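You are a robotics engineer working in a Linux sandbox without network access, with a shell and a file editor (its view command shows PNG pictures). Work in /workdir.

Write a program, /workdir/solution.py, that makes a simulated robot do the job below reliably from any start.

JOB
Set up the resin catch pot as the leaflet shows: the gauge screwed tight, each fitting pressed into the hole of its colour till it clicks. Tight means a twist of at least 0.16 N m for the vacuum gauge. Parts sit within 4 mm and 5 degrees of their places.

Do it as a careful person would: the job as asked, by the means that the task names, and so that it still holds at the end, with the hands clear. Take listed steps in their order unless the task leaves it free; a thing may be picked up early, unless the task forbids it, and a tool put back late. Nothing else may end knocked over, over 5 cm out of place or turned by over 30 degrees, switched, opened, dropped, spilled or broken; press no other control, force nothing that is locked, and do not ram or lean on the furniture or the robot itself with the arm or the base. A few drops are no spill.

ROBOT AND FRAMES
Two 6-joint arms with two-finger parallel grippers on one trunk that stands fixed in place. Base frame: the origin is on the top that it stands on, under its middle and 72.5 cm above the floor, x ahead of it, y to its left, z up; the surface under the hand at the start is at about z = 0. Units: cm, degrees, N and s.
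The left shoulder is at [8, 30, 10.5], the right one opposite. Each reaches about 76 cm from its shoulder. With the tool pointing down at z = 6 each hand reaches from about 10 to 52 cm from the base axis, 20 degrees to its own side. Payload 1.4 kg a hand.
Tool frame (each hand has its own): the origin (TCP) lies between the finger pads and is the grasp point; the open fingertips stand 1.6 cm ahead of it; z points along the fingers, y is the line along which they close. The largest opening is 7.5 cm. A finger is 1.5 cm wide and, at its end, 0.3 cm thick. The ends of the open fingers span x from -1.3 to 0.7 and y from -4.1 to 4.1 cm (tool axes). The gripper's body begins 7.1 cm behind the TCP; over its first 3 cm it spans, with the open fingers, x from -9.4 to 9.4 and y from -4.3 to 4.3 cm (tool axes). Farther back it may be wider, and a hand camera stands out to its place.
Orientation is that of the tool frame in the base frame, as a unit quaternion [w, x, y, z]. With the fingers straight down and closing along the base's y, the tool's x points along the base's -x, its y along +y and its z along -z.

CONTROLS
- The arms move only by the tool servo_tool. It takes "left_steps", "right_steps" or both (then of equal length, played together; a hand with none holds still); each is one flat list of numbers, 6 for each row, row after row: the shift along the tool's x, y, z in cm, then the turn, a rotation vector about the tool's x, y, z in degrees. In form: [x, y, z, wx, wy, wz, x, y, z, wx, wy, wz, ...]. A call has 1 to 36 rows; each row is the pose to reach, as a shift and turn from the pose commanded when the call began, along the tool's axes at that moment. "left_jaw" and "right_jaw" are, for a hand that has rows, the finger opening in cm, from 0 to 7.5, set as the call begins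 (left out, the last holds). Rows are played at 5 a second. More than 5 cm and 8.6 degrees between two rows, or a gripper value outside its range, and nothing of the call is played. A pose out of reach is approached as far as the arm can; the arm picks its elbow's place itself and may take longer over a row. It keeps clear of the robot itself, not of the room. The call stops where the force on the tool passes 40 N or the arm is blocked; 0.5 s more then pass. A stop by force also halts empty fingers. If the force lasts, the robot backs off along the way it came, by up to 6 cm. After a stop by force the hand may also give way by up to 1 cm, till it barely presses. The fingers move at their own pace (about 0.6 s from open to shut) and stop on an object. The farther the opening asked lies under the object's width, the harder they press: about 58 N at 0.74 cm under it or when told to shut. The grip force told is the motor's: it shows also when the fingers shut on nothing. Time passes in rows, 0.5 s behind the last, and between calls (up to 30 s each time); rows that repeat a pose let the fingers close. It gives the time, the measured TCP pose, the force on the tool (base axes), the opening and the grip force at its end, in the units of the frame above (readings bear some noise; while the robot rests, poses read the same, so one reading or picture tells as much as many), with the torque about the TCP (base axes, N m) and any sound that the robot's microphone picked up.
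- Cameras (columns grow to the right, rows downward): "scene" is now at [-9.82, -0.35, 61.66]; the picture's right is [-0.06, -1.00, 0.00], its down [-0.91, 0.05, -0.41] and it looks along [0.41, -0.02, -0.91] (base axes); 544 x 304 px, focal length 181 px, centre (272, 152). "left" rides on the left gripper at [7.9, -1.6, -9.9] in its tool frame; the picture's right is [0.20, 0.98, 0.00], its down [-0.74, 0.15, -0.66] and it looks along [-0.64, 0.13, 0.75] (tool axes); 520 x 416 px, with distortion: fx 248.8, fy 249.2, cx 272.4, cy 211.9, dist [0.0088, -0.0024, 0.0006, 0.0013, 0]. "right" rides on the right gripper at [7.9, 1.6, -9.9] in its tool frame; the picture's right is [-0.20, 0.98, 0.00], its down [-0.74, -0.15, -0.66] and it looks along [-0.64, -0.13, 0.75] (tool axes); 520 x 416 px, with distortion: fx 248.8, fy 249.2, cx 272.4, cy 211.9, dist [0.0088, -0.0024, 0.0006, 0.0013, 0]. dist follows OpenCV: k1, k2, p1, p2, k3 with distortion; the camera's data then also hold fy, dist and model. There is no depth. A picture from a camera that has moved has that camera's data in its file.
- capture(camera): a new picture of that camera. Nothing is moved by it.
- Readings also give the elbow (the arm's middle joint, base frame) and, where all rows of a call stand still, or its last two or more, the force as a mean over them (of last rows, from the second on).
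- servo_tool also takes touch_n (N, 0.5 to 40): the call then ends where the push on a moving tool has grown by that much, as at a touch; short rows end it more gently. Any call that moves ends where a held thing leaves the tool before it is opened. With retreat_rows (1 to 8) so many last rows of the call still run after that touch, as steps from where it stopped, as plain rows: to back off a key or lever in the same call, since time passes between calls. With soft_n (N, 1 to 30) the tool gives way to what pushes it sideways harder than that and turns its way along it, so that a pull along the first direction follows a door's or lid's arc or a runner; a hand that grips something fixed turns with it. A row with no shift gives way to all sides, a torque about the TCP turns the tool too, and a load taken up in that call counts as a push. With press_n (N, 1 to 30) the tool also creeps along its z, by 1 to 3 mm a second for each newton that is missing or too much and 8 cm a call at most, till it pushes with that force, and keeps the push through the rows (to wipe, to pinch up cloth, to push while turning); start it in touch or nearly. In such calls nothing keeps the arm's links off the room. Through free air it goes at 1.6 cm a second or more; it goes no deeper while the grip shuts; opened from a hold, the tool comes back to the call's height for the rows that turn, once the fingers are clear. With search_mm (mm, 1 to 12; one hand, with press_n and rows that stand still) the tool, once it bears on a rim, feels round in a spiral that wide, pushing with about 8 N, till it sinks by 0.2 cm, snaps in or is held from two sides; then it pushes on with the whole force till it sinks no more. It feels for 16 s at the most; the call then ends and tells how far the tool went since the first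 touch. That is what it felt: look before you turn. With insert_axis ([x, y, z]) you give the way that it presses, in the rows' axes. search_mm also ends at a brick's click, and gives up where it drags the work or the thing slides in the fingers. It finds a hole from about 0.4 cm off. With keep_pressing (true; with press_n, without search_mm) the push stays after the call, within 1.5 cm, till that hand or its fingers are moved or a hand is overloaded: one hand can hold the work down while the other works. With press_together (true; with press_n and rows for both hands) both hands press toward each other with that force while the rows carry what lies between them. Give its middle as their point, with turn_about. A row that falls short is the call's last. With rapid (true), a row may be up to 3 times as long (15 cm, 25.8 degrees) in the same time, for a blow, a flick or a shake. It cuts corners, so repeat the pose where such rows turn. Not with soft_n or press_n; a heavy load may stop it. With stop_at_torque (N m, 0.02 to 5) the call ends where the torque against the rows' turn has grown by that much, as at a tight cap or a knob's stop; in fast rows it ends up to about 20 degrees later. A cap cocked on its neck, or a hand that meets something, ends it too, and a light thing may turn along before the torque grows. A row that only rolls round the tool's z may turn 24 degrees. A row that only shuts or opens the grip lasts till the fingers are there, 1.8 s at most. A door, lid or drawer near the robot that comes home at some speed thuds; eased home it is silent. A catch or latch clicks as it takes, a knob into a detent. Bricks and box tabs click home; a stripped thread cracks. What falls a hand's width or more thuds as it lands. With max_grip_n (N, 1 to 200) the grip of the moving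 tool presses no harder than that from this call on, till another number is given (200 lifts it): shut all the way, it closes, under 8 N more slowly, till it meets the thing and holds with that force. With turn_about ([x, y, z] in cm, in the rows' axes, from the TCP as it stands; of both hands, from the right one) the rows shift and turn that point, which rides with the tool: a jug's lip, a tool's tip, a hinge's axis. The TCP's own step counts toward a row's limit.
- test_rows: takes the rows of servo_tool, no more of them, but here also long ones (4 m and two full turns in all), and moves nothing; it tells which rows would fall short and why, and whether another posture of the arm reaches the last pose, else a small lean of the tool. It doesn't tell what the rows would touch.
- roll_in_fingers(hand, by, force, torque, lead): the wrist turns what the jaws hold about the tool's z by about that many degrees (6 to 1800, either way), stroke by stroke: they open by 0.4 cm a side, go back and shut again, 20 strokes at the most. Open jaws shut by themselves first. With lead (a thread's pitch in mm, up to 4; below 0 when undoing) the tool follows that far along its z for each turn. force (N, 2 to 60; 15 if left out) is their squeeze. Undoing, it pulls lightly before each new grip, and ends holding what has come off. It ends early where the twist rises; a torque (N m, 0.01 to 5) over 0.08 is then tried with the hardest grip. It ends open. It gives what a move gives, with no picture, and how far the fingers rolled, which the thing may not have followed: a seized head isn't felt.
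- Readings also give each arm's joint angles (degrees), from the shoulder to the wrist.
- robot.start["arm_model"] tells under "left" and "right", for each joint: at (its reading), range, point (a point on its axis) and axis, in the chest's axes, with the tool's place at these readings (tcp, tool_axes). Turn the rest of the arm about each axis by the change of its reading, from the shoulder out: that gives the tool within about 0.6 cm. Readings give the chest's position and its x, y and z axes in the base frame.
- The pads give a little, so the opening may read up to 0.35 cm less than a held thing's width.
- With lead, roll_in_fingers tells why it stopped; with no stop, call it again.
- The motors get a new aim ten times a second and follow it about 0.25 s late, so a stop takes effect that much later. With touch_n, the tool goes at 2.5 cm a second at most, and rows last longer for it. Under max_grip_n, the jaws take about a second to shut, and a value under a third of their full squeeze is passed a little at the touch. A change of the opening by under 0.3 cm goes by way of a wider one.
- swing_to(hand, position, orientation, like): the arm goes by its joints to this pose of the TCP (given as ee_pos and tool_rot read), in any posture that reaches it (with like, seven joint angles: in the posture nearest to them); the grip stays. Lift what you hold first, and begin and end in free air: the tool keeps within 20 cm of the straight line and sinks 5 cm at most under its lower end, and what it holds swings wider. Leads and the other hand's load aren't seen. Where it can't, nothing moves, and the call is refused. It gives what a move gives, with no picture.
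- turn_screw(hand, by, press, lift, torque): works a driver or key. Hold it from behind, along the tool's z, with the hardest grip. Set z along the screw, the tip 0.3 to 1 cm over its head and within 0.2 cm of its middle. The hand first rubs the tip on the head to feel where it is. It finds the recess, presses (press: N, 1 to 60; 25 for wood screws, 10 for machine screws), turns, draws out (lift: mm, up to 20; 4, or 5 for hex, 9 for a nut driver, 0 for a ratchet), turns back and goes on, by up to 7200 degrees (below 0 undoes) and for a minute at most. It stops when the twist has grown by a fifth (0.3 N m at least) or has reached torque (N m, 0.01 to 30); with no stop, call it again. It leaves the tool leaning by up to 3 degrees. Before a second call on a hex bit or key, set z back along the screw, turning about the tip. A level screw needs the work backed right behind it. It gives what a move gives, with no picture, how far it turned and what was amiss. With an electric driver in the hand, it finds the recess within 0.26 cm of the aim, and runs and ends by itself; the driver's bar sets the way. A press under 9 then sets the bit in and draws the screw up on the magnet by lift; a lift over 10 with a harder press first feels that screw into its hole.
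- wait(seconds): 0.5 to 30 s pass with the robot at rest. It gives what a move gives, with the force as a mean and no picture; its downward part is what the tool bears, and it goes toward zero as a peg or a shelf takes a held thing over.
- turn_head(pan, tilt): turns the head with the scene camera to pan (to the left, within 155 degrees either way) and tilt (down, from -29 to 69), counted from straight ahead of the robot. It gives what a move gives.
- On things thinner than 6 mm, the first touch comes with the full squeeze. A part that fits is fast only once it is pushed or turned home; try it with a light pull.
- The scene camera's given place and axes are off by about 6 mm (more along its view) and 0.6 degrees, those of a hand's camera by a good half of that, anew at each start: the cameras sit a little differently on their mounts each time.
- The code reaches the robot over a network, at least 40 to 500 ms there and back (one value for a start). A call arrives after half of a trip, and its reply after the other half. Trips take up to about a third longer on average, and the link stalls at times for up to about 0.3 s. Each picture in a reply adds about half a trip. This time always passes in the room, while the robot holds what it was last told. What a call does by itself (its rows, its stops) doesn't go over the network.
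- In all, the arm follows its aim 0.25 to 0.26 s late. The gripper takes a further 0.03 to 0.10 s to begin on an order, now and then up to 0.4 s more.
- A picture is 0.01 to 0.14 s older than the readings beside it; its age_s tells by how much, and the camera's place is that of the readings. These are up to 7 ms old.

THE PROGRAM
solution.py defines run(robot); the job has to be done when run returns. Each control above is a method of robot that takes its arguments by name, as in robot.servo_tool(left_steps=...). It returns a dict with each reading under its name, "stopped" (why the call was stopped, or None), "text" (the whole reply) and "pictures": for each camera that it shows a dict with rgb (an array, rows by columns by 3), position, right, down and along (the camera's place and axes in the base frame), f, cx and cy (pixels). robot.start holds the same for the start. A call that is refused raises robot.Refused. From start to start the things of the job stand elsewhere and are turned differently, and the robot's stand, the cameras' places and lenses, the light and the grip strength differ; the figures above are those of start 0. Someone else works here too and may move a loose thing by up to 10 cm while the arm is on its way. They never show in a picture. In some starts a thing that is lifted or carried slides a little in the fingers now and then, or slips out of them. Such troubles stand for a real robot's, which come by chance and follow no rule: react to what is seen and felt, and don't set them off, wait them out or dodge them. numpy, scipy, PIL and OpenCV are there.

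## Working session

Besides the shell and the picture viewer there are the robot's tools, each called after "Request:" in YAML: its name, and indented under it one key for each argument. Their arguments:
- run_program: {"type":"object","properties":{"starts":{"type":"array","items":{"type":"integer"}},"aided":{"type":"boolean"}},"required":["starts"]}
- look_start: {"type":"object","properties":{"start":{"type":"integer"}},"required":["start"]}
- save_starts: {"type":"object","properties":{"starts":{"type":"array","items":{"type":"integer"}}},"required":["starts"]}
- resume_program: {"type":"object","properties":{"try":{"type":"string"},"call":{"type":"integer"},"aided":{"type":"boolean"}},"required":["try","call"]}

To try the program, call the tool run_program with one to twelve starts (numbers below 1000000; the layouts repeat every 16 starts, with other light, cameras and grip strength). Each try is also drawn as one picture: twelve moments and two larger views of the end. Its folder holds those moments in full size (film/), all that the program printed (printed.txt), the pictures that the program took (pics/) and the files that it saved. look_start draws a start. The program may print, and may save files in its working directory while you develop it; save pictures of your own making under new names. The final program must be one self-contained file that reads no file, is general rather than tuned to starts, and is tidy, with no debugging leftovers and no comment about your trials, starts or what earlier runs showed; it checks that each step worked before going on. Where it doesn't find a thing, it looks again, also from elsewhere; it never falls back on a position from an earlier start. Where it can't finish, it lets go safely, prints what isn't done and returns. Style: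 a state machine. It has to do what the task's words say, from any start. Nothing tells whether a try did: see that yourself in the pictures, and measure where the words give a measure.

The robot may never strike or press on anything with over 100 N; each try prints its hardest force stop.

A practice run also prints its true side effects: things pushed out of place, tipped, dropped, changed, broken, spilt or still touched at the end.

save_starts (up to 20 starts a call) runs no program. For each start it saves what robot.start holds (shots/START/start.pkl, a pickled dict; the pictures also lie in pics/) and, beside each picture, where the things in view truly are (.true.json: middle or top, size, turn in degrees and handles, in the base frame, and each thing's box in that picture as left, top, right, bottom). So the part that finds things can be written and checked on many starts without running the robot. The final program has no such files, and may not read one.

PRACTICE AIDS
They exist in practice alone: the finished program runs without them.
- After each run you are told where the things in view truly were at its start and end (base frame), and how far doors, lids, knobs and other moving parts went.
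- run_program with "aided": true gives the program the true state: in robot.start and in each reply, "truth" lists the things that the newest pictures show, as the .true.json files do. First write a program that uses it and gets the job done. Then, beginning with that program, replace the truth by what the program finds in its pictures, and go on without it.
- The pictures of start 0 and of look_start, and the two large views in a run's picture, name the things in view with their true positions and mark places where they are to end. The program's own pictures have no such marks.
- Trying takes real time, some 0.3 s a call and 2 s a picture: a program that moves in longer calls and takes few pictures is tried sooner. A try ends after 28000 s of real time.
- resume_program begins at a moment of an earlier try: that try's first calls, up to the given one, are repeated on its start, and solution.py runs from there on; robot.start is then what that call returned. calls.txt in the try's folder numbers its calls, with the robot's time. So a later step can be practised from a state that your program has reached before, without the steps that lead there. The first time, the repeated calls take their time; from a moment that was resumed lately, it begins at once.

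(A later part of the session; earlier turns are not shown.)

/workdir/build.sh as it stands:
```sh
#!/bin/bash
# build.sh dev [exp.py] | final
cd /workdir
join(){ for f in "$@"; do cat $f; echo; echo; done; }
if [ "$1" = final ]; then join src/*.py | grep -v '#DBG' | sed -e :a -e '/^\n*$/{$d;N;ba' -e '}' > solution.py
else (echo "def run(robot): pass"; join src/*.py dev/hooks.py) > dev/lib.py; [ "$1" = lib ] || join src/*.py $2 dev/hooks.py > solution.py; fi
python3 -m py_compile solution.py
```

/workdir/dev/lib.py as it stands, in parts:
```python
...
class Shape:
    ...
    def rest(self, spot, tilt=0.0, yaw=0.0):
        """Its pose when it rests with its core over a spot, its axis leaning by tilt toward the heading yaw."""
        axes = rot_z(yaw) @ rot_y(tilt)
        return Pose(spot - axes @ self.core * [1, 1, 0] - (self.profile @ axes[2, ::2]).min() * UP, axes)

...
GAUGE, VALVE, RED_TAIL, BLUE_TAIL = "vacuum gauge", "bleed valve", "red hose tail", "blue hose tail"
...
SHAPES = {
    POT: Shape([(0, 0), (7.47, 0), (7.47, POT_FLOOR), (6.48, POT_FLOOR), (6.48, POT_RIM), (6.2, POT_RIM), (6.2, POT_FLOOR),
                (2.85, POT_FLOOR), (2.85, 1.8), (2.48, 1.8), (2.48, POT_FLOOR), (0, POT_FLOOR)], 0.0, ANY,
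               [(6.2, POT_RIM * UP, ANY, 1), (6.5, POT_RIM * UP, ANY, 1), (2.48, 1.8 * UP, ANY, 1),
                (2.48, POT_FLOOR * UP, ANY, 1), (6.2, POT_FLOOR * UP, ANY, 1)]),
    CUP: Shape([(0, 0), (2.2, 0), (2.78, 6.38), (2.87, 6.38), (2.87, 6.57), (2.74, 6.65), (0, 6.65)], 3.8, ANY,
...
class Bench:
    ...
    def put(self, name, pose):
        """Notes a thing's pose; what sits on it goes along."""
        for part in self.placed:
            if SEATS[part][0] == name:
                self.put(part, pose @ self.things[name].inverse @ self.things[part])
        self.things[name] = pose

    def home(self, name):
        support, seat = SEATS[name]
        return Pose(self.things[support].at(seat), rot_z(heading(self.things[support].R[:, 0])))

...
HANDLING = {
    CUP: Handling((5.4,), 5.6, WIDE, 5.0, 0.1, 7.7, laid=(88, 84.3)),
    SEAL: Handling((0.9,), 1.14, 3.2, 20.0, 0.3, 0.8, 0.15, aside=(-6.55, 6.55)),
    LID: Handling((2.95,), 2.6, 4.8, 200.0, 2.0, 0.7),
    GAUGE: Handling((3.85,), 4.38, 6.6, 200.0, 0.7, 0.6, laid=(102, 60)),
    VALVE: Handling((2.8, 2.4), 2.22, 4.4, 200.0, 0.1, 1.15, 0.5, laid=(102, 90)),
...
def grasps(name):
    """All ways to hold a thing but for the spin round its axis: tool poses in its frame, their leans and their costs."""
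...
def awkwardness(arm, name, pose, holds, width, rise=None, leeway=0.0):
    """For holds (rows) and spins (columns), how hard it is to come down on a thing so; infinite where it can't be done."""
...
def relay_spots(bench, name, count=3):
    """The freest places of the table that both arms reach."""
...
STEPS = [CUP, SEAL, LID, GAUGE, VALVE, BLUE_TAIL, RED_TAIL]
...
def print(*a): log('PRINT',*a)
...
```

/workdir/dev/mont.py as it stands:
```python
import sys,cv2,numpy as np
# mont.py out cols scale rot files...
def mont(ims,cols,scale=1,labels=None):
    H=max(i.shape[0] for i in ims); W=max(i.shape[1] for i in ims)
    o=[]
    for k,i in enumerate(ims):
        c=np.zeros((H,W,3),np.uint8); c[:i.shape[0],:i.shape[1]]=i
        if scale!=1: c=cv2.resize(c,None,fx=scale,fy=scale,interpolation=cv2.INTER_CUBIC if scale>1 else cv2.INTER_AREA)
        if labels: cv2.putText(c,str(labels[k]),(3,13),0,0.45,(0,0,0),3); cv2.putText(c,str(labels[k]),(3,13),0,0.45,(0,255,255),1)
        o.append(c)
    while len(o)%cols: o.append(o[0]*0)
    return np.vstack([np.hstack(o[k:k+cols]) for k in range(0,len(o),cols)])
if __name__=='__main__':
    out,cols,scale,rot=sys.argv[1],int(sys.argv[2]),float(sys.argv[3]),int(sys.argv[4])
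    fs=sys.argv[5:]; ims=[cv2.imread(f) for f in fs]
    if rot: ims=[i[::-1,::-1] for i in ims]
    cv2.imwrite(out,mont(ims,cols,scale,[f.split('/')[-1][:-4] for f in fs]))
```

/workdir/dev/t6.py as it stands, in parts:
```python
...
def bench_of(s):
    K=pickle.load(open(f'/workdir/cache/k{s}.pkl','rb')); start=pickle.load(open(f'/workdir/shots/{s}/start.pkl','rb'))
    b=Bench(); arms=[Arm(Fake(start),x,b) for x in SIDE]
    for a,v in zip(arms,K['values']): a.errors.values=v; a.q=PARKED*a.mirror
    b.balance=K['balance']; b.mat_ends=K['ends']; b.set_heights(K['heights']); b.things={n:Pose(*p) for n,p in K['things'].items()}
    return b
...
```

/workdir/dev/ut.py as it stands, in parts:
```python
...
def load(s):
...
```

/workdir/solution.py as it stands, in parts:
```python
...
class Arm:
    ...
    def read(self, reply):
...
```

```bash
cd /workdir && grep "tail" tmp/t6.txt | grep " 180 " | grep -v "NO WAY"; cat dev/t6.py; cat dev/ut.py | head -60; ./build.sh final; python3 -m pyflakes solution.py 2>&1 | head; awk 'length>130' solution.py | wc -l; awk 'length>120' solution.py | wc -l; grep -n "log(\|_KEEP\|open(\|dbg\|surveyed" solution.py
```

```text
# how often is there no plan for a thing moved up to 10 cm / toppled
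from ut import *
LG=[]; lib.log=lambda *a:LG.append(a)
rnd=np.random.default_rng(int(sys.argv[1])); T0=time.time()
def bench_of(s):
    K=pickle.load(open(f'/workdir/cache/k{s}.pkl','rb')); start=pickle.load(open(f'/workdir/shots/{s}/start.pkl','rb'))
    b=Bench(); arms=[Arm(Fake(start),x,b) for x in SIDE]
    for a,v in zip(arms,K['values']): a.errors.values=v; a.q=PARKED*a.mirror
    b.balance=K['balance']; b.mat_ends=K['ends']; b.set_heights(K['heights']); b.things={n:Pose(*p) for n,p in K['things'].items()}
    return b
if __name__=='__main__':
  S=[int(f[16:-4]) for f in glob.glob('/workdir/cache/k*.pkl') if int(f[16:-4])<16]
  while time.time()-T0<float(sys.argv[2]):
    s=rnd.choice(S); b=bench_of(s); name=rnd.choice(sys.argv[3:] and [n for n in STEPS if any(a in n for a in sys.argv[3:])] or STEPS)
    if any(n not in b.things for n in MARKS if n!=CUP): continue
    if name not in b.things: continue
    for n in STEPS[:STEPS.index(name)]: b.put(n,b.home(n)); b.placed.add(n)
    sh=SHAPES[name]; spot=b.things[name].p*[1,1,0]+rnd.uniform(3,10)*level(rnd.uniform(0,360)); tilt=rnd.choice(REST_TILTS[name])
    pose=sh.rest(spot,tilt,rnd.uniform(0,360)); hull=pose.p+sh.hull@pose.R.T
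    gap=min(b.from_things(hull,[name]).min(),b.from_fixtures(hull*[1,1,0]+.6*UP).min())
    if gap<.5 or spot[0]<5 or spot[1]<b.mat_ends[0]: continue
    b.things[name]=pose; t=time.time()
    try: plan_transfer(b,name,[]); r='%s lean %.0f cost %.0f'%(LG[-1][2],LG[-1][4],LG[-1][8])
    except Setback: r='NO WAY'
    print(s,name,spot[:2].round(),tilt,'gap %.1f'%gap,r,'%.0fs'%(time.time()-t),flush=True)
import sys,pickle,glob,json,time
sys.path.insert(0,'/workdir/dev')
import lib
from lib import *
from builtins import print
from mont import mont
lib.log=lambda *a: print(*a)
def unpack(d):
    v=View.__new__(View)
    for k,x in d.items(): setattr(v,k,Pose(*x) if isinstance(x,tuple) else unpack(x) if isinstance(x,dict) else x)
    return v
def crop(v,c,rad,size=460,img=None,flip=True):
    u=v.project(np.array(c,float)); r=rad*v.focal[0]/v.pose.local(np.array(c,float))[2]; s=size/(2*r)*(-1 if flip and v.side else 1)
    M=np.array([[s,0,size/2-s*u[0]],[0,s,size/2-s*u[1]]])
    return cv2.warpAffine(v.rgb[...,::-1] if img is None else img,M,(size,size),flags=cv2.INTER_CUBIC),M
def dots(im,M,px,col=(0,255,0),r=1):
    for p in np.reshape(px,(-1,2))@M[:,:2].T+M[:,2]:
        if np.all(np.abs(p)<1e4): cv2.circle(im,(int(p[0]*16),int(p[1]*16)),int(r*16),col,-1,cv2.LINE_AA,4)
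def out(ims,cols,scale=1,labels=None,name='a'): cv2.imwrite(f'/workdir/tmp/{name}.png',mont(ims,cols,scale,labels))
class Fake:
    def __init__(s,start): s.start=start
    def capture(s,camera): return s.nxt
def replay_views(run):
    "all captures of a run as Views (uncalibrated arms)"
    import os
    if os.path.exists(run+'/rec.pkl'): start,rec=pickle.load(open(run+'/rec.pkl','rb')); rec=[r[2] for r in rec]
    else:
        rec=[r[4] for r in pickle.load(open(run+'/log.pkl','rb'))]; start=pickle.load(open('/workdir/shots/'+run.split('start')[-1]+'/start.pkl','rb'))
    f=Fake(start); B=Bench(); arms={s:Arm(f,s,B) for s in SIDE}; V=[]
    for d in rec:
        if isinstance(d,str): continue
        if 'time_s' in d: [a.read(d) for a in arms.values()]
        for c in d['pictures']:
            f.nxt=d; V.append(View(d["pictures"][c],B) if c=='scene' else arms[c].look())
    return list(arms.values()),V
def show(v,shape,pose,size=300,zoom=1.15):
    im,M=crop(v,pose.at(shape.height/2*UP),zoom*np.hypot(shape.radius,shape.height/2),size)
    p,n,c=shape.edges(v,pose); dots(im,M,v.project(pose.p+p@pose.R.T),r=.6); return im
SETS=[0,1,2,3,5,7,9,10,12,13,14,15]
def load(s):
    arms,V,P,T,(r,o)=pickle.load(open(f'/workdir/cache/{s}.pkl','rb'))
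    for L in T.values():
        for t in L:
            z=r*(t['centre'][0]+1j*t['centre'][1])+o; t['c']=np.array([z.real,z.imag,t['centre'][2]]); t['yaw']+=np.degrees(np.angle(r))
    def red(t):
        return np.median([sample(v.rgb,v.project(t['c'])[None,None])[0,0]@[1.,0,-1] for v in V if v.frames(v.project(t['c']))])
    tl=sorted(T['hose tail'],key=red); T[BLUE_TAIL],T[RED_TAIL]=[tl[0]],[tl[1]]
    return arms,V,P,T
def rerun(run):
    "views of a cached-calibration run, with the truth at each"
    s=run.split('start')[-1].split('_')[0]; run='/workdir/runs/'+run; arms,V=replay_views(run); K=pickle.load(open(run+'/keep.pkl','rb'))
    if 'values' in K:
        b=Bench(); b.balance=K['balance']; b.set_heights(K['heights']); vals=K['values']; lib._FR[:]=K.get('frame',[1,0])
    else:
        A,_,_,_,fr=pickle.load(open(f'/workdir/cache/{s}.pkl','rb')); b=pickle.load(open(f'/workdir/cache/b{s}.pkl','rb')); lib._FR[:]=fr; vals=[a.errors.values for a in A]
    for a,c in zip(arms,vals): a.errors.values=c; a.bench=b
    rec=pickle.load(open(run+'/rec.pkl','rb'))[1]; idx=[i for i,r in enumerate(rec) if r[0]=='capture']
    for v,i in zip(V,idx):
        v.bench=b; v.rec=rec[:i+1]
        if v.side: v.place(arms[v.side=='right'])
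python3.13: No module named pyflakes
17
55
596:        shade = np.log(sample(cv2.GaussianBlur(grey.astype(np.float32), (0, 0), 0.7), source) + 10)
759:            2 * np.log(rgb + 20), rgb]
996:    shade = np.log(value + 20)
1100:        shade = np.log(sample(view.rgb, pixels)[..., 0] + 10.0)
```

```bash
cd /workdir && export OMP_NUM_THREADS=1 OPENBLAS_NUM_THREADS=1 && ./build.sh lib && cat > dev/t7.py <<'E'
import sys; sys.argv=['',1,0]
from t6 import *
b=bench_of(7); name=RED_TAIL
for n in STEPS[:STEPS.index(name)]: b.put(n,b.home(n)); b.placed.add(n)
sh=SHAPES[name]; b.things[name]=sh.rest(np.array([25.,4,0]),180,0)
holds,leans,costs=grasps(name); print(sorted(set(leans)))
h=HANDLING[name]
def tables(pose,w=h.opening,rise=None): return np.array([awkwardness(a,name,pose,holds,w,rise,1.0) for a in b.arms])
def ok(t): return sorted(set(leans[np.isfinite(t).any((0,2))].tolist()))
print('here',ok(tables(b.things[name])))
spot=next(relay_spots(b,name)); print(spot)
for tilt in (90,102,110): print('laid',tilt,ok(np.concatenate([tables(sh.rest(spot,tilt,y)) for y in (0,90,180,270)])))
print('stand',ok(tables(sh.rest(spot,0,0))))
E
cd dev && python3 t7.py
```

```text
[np.float64(-180.0), np.float64(-177.5), np.float64(-175.0), np.float64(-172.5), np.float64(-170.0), np.float64(-167.5), np.float64(-165.0), np.float64(-82.5), np.float64(-80.0), np.float64(-77.5), np.float64(-75.0), np.float64(-72.5), np.float64(-70.0), np.float64(-67.5), np.float64(-65.0), np.float64(-62.5), np.float64(-60.0), np.float64(-57.5), np.float64(-55.0), np.float64(-52.5), np.float64(-50.0), np.float64(-47.5), np.float64(-45.0), np.float64(-42.5), np.float64(-40.0), np.float64(-37.5), np.float64(-35.0), np.float64(-32.5), np.float64(-30.0), np.float64(-27.5), np.float64(-25.0), np.float64(-22.5), np.float64(-20.0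), np.float64(-17.5), np.float64(-15.0), np.float64(-12.5), np.float64(-10.0), np.float64(-7.5), np.float64(-5.0), np.float64(-2.5), np.float64(0.0), np.float64(2.5), np.float64(5.0), np.float64(7.5), np.float64(10.0), np.float64(12.5), np.float64(15.0), np.float64(17.5), np.float64(20.0), np.float64(22.5), np.float64(25.0), np.float64(27.5), np.float64(30.0), np.float64(32.5), np.float64(35.0), np.float64(37.5), np.float64(40.0), np.float64(42.5), np.float64(45.0), np.float64(47.5), np.float64(50.0), np.float64(52.5), np.float64(55.0), np.float64(57.5), np.float64(60.0), np.float64(62.5), np.float64(65.0), np.float64(67.5), np.float64(70.0), np.float64(72.5), np.float64(75.0), np.float64(77.5), np.float64(80.0), np.float64(82.5), np.float64(85.0), np.float64(87.5), np.float64(90.0), np.float64(92.5), np.float64(95.0), np.float64(97.5), np.float64(100.0), np.float64(102.5), np.float64(105.0), np.float64(107.5), np.float64(110.0), np.float64(112.5), np.float64(115.0), np.float64(117.5), np.float64(120.0), np.float64(122.5), np.float64(125.0), np.float64(127.5), np.float64(130.0), np.float64(165.0), np.float64(167.5), np.float64(170.0), np.float64(172.5), np.float64(175.0), np.float64(177.5)]
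here [-180.0, -177.5, -175.0, -172.5, -170.0, -167.5, -165.0, 165.0, 167.5, 170.0, 172.5, 175.0, 177.5]
[20.2  0.   0. ]
laid 90 [-82.5, -80.0, -77.5, -75.0, -72.5, -70.0, -67.5, -65.0, -62.5, -60.0, -57.5, -55.0, -52.5, -50.0, -47.5, -45.0, -42.5, -40.0, -37.5, 57.5, 60.0, 62.5, 65.0, 67.5, 70.0, 72.5, 75.0, 77.5, 80.0, 82.5, 85.0, 87.5, 90.0, 92.5, 95.0, 97.5, 100.0, 102.5, 105.0, 107.5, 110.0, 112.5, 115.0, 117.5, 120.0, 122.5, 125.0, 127.5, 130.0]
laid 102 [-82.5, -80.0, -77.5, -75.0, -72.5, -70.0, -67.5, -65.0, -62.5, -60.0, -57.5, -55.0, -52.5, 75.0, 77.5, 80.0, 82.5, 85.0, 87.5, 90.0, 92.5, 95.0, 97.5, 100.0, 102.5, 105.0, 107.5, 110.0, 112.5, 115.0, 117.5, 120.0, 122.5, 125.0, 127.5, 130.0]
laid 110 [-82.5, -80.0, -77.5, -75.0, -72.5, -70.0, -67.5, -65.0, -62.5, -60.0, 82.5, 85.0, 87.5, 90.0, 92.5, 95.0, 97.5, 100.0, 102.5, 105.0, 107.5, 110.0, 112.5, 115.0, 117.5, 120.0, 122.5, 125.0, 127.5, 130.0, 165.0, 167.5, 170.0]
stand [-50.0, -47.5, -45.0, -42.5, -40.0, -37.5, -35.0, -32.5, -30.0, -27.5, -25.0, -22.5, -20.0, -17.5, -15.0, -12.5, -10.0, -7.5, -5.0, -2.5, 0.0, 2.5, 5.0, 7.5, 10.0, 12.5, 15.0, 17.5, 20.0, 22.5, 25.0, 27.5, 30.0, 32.5, 35.0, 37.5, 40.0, 42.5, 45.0, 47.5, 50.0, 52.5, 55.0, 57.5, 60.0]
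```

```bash
cd /workdir && cat dev/ed.py && grep -v '#DBG' -n src/*.py | awk -F: '{l=$0; sub(/^[^:]*:[^:]*:/,"",l); if(length(l)>120) print $1":"$2":"l}' ; cat > dev/unused.py <<'E'
import ast,collections
src=open('/workdir/solution.py').read(); t=ast.parse(src)
use=collections.Counter()
for n in ast.walk(t):
    if isinstance(n,ast.Name) and isinstance(n.ctx,ast.Load): use[n.id]+=1
    if isinstance(n,ast.Attribute) and isinstance(n.ctx,ast.Load): use[n.attr]+=1
for n in ast.walk(t):
    names=[]
    if isinstance(n,(ast.FunctionDef,ast.ClassDef)): names=[n.name]
    elif isinstance(n,ast.alias): names=[n.asname or n.name]
    elif isinstance(n,ast.Name) and isinstance(n.ctx,ast.Store): names=[n.id]
    elif isinstance(n,ast.Attribute) and isinstance(n.ctx,ast.Store): names=[n.attr]
    for x in names:
        if not use[x] and x not in('_',) and not x.startswith('__'): print('unused',x,n.lineno)
for f in ast.walk(t):
    if isinstance(f,ast.FunctionDef):
        L={n.id for n in ast.walk(f) if isinstance(n,ast.Name) and isinstance(n.ctx,ast.Load)}
        S={n.id for n in ast.walk(f) if isinstance(n,ast.Name) and isinstance(n.ctx,ast.Store)}|{a.arg for a in f.args.args}
        if S-L-{'_','self'}: print('local',f.name,S-L-{'_','self'})
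E
python3 dev/unused.py
```

```text
def sub(f,a,b):
    f='/workdir/'+f; s=open(f).read(); assert a in s,(f,a); open(f,'w').write(s.replace(a,b))
def cut(f,a,b,new):
    f='/workdir/'+f; s=open(f).read(); i=s.index(a); j=s.index(b,i) if b else len(s); open(f,'w').write(s[:i]+new+s[j:])
src/20_arm.py:204:        """Nudges the joints till a point of the tool frame is where it would be in the goal pose; gives the distance left.
src/20_arm.py:221:            self.follow(before + np.outer([0.3, 0.7, 1.0], ways * (np.maximum(np.abs(step), 0.16) + np.maximum(ways * urge, 0))))
src/30_view.py:73:        """Which points of a thing lie behind the camera's own gripper or something else, or before a ring of their own colour."""
src/30_view.py:77:        hidden = ((self.bench.from_things(before, [name], 0.5) < 0.05) | (self.bench.from_fixtures(before) < -0.3)).any(1)
src/30_view.py:115:        mask = sample(mask, source) * view.frames(source, 8) * (norm(grid - view.pose.p, axis=-1) < 2.6 * view.pose.p[2])
src/30_view.py:126:    return view.flat(sample(source, pixels[None])[0] if table else pixels), np.sqrt(words / (words.sum(1, keepdims=True) + 1))
src/30_view.py:196:        self.points = np.linalg.solve(self.summed(sideways), self.summed(sideways @ (poses.p + 40 * rays)[..., None]))[..., 0]
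src/30_view.py:220:        by_pose = block_rows(np.concatenate([-slope, np.radians(slope @ skew(offset))], 2), self.camera, len(self.views))
src/30_view.py:235:        tie = np.column_stack([np.diag(1 / spread)] + [(self.pose_misfit(self.values + n) - misfit) / 0.01 for n in nudges])
src/40_shapes.py:7:    """Pictures that rise by about one where a thing of that kind stands before the bench, then log and plain colours."""
src/40_shapes.py:75:                found.append((corner[0] * out + corner[1] * UP, np.cross(UP, out), bisector[0] * out + bisector[1] * UP))
src/40_shapes.py:82:                    found.append((along @ plane, np.tile(unit(side) @ plane, (count, 1)), np.tile(normal @ plane, (count, 1))))
src/40_shapes.py:116:TAIL_PROFILE = [(0, 0), (0.4, 0), (0.47, 0.1), (0.47, 1.1), (1.0, 1.1), (1.0, 2.38), (0.53, 2.42), (0.53, 3.85), (0.42, 4.5), (0, 4.5)]
src/40_shapes.py:118:    POT: Shape([(0, 0), (7.47, 0), (7.47, POT_FLOOR), (6.48, POT_FLOOR), (6.48, POT_RIM), (6.2, POT_RIM), (6.2, POT_FLOOR),
src/40_shapes.py:125:    LID: Shape([(0, 0), (5.7, 0), (5.7, 0.7), (7.37, 0.7), (7.37, LID_FACE), (1.3, LID_FACE), (1.3, BOSS_TOP), (0, BOSS_TOP)], 0.0, ANY,
src/40_shapes.py:129:    GAUGE: Shape([(0, 0), (0.5, 0), (0.6, 0.1), (0.6, 1.3), (0.87, 1.3), (0.87, 2.87), (2.19, 2.87), (2.19, 4.72), (1.95, 4.8), (0, 4.8)],
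src/40_shapes.py:131:    VALVE: Shape([(0, 0), (0.4, 0), (0.48, 0.1), (0.48, 1.0), (0.77, 1.0), (0.77, 2.15), (1.11, 2.15), (1.11, 3.5), (0, 3.5)],
src/40_shapes.py:164:    rough, found = best_peaks(strength, offsets, lambda peaks: peaks / (peaks + 0.25) * np.exp(-0.6 * (offsets / reach) ** 2))
src/40_shapes.py:226:            miss, strength = nearest_edges(view, pixels + (slope[:, own] @ slips[index])[:, None] * normals, normals, cues, span)
src/50_find.py:5:    hue, saturation, value = cv2.split(cv2.cvtColor(cv2.GaussianBlur(rgb.astype(np.float32), (0, 0), 0.6), cv2.COLOR_RGB2HSV))
src/50_find.py:35:    LID: [(tint, HOLES[name] + point, 0.4 * weight) for name, colour in ((VALVE, "yellow"), (RED_TAIL, "red"), (BLUE_TAIL, "blue"))
src/50_find.py:62:    scores = np.array([sum(weight * np.roll(plans[tint, point[2]], np.round(-(rot_z(yaw) @ point)[:2] / FINE).astype(int), (0, 1))
src/50_find.py:86:    worth = [view.scale(points[-1]) * np.mean(view.frames(view.project(points), 6) & ~view.hides(points, name)) ** 2 for view in views]
src/50_find.py:122:        weight = (facing * view.scale(pot.p)) ** 4 * view.frames(pixels).all(0) * ~view.hides(wall[0], POT) * ~view.hides(wall[1], POT)
src/55_bench.py:3:POSTS = [((0.0, 0.0), 5.0, 60.0), ((6.0, 30.0), 7.5, 16.5), ((6.0, -30.0), 7.5, 16.5)]     # mast and arm feet: place, radius, height
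src/55_bench.py:5:SEEN, FOUND, SURE = 0.45, 0.6, 0.7        # shares of its edges by which a thing is still there, is found, and is beyond doubt
src/55_bench.py:10:    cloud, heights = cloud[(cloud[:, 2] > 1.5) & (cloud[:, 0] > 35) & (np.abs(cloud[:, 1]) < 42)], np.zeros(grid.shape[:2])
src/55_bench.py:72:            colours = [sample(view.rgb, view.project(middle))[view.frames(view.project(middle))] for view in views if view.side == side]
src/55_bench.py:94:            solid = ndimage.binary_opening(solid & (ndimage.median_filter(self.bare_votes(views, height), 3) < 2), np.ones((3, 3)))
src/55_bench.py:133:            top = self.things[LID].p[2] + LID_FACE if LID in self.placed else POT_RIM - 0.3 if name in (SEAL, LID) else POT_FLOOR
src/55_bench.py:135:        free = ((self.from_things(grid + 1.3 * UP, {name, *self.placed} if name == POT else {name}) > 0.9) & (self.from_fixtures(grid + 2 * UP) > -1.5)
src/55_bench.py:144:        """Searches views for a thing, near a place or all over, and notes its pose; tells whether the hand cameras show it."""
src/55_bench.py:158:        self.put(name, Pose(found.p, rot_z(label_heading(found, views) + 180)) if name == POT and mark != LID else found)
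src/60_plan.py:14:    spheres += [(x, -0.2 * SIDE[side] * x, z, radius) for x, z, radius in ((0.5, -12, 1.4), (3, -12, 1.4), (5.5, -11.8, 1.5), (8.6, -10.8, 2.0))]
src/60_plan.py:19:    """For a stack of joint readings, how far each sphere of the hand, the wrist, the forearm and a load is from all else."""
src/60_plan.py:48:    ways = [[]] + [[start + first * rise, goal + second * rise] for first in (0, 6, 12, 20, 30) for second in (0, 6, 12, 20, 30)]
src/60_plan.py:50:        ways.append([start + share * (goal - start) + spread * (rise + random.normal(0, 0.6, 6)) for share in np.sort(random.random(2))])
src/60_plan.py:56:        wanted = np.minimum(ends[0] + 0.3 * norm(tool.p - tool.p[0], axis=1), ends[1] + 0.3 * norm(tool.p - tool.p[-1], axis=1))
src/60_plan.py:57:        spare = min((room(path) - np.minimum(wanted, 3.0)).min(), norm((places[:, 4] - arm.base)[:, :2], axis=1).min() - 9.5)
src/60_plan.py:111:    """All ways to hold a thing but for the spin round its axis: tool poses in its frame, their leans and their costs."""
src/60_plan.py:113:    leans, costs, asides, heights = np.array(list(itertools.product(np.arange(-180, 180, 2.5), BITES, handling.aside, handling.heights))).T
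src/60_plan.py:128:    """For holds (rows) and spins (columns), how hard it is to come down on a thing so; infinite where it can't be done."""
src/60_plan.py:150:                          + (q[:, 5] / 130) ** 2 + 3 * np.abs(low.R[good, 2, 1]) + np.maximum(-25 - q[:, 2], 0) / (20 if rise is None else 3)
src/60_plan.py:151:                          + (2 if rise is None else 4) * arm.bench.screened(pose.at(SHAPES[name].middle), low[good].at(arm.mount.p), [name, POT]),
src/60_plan.py:161:    worth = np.where(room > SHAPES[name].radius + 1.5, room - np.maximum(reach - 44, 0) - np.maximum(20 - grid[:, 0], 0), -np.inf)
src/60_plan.py:192:        likeness = ((bench.things[name] @ SPINS[None] @ holds[:, None]).R * (transfer.origin @ transfer.grasp).R).sum((2, 3))
src/60_plan.py:220:    """An arm and its joint readings for several looks at a point, from well above the table and from sides far apart."""
src/60_plan.py:231:            worth = -0.02 * norm(q - arm.q, axis=1) - 0.3 * distances[good] - 20 * bench.screened(point + UP, eyes, skip)
src/65_skills.py:6:    attempts = [(views, reach, 0)] + [(views[:1], 2 * reach, yaw) for yaw in ((0, -20, 20, -40) if name == LID else (0,))]
src/65_skills.py:9:        pose, shares = fit_pose(SHAPES[name], used, prior, resting(name, prior, span / 3) if weight is None else weight, span)
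src/65_skills.py:34:    fits = [fit_pose(SHAPES[name], [view], prior, pinched(name, view.tool, prior), 0.5, Pose(prior.p - slid * UP, rot_z(yaw) @ prior.R), squash)
src/65_skills.py:206:            able = np.isfinite(awkwardness(arm, GAUGE, bench.things[GAUGE], hold[None], HANDLING[GAUGE].opening, 0.5)[0])
src/65_skills.py:208:            choices.append((min(room.max(), 6) - lean / 8, arm, SPINS[room.argmax()] @ hold, 15.0 * min(room.max() - 1, 5)))
src/65_skills.py:242:        """Turns the gauge, taking a new hold at the end of a stroke; gives the twist (N m) beyond that of free running."""
src/70_job.py:74:        self.step = next((name for name in STEPS if name not in self.done and (name not in HOLES or self.tries[name] < TRIES)), None)
unused rot_x 55
unused aligning 79
unused across 84
unused squeeze 310
unused torque 312
local check_load {'shares'}
```

```bash
cd /workdir && cp -r src tmp/src_021 && cat > dev/replay.py <<'E'
# replays a recorded run through solution.py (final build) and compares the calls
import sys,pickle,importlib.util,numpy as np,time
sp=importlib.util.spec_from_file_location('sol','/workdir/solution.py'); sol=importlib.util.module_from_spec(sp); sys.modules['sol']=sol; sp.loader.exec_module(sol)
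class Diverged(BaseException): pass
class R:
    class Refused(Exception): pass
    def __init__(s,run): s.start,s.rec=pickle.load(open(f'/workdir/runs/{run}/rec.pkl','rb')); s.i=0; s.worst=0
    def __getattr__(s,n):
        def g(**k):
            m,kk,d=s.rec[s.i]; s.i+=1
            if m!=n or set(k)!=set(kk): raise Diverged(s.i,m,n)
            for a in k:
                if isinstance(k[a],str): ok=k[a]==kk[a]
                else:
                    ok=np.shape(k[a])==np.shape(kk[a])
                    if ok: e=np.abs(np.subtract(k[a],kk[a])).max(); s.worst=max(s.worst,e); ok=e<.05
                if not ok: raise Diverged(s.i,n,a,s.worst)
            if isinstance(d,str): raise s.Refused(d)
            return d
        return g
for run in sys.argv[1:]:
    r=R(run); t=time.time()
    try: sol.run(r); print(run,'same',r.i,len(r.rec),r.worst,'%.0fs'%(time.time()-t))
    except Diverged as e: print(run,'DIVERGED',e,len(r.rec))
E
export OMP_NUM_THREADS=1 OPENBLAS_NUM_THREADS=1; (python3 dev/replay.py 021_start16 & python3 dev/replay.py 021_start25; wait)
```

```text
021_start16 same 469 469 0 55s
021_start25 same 369 369 0 64s
```

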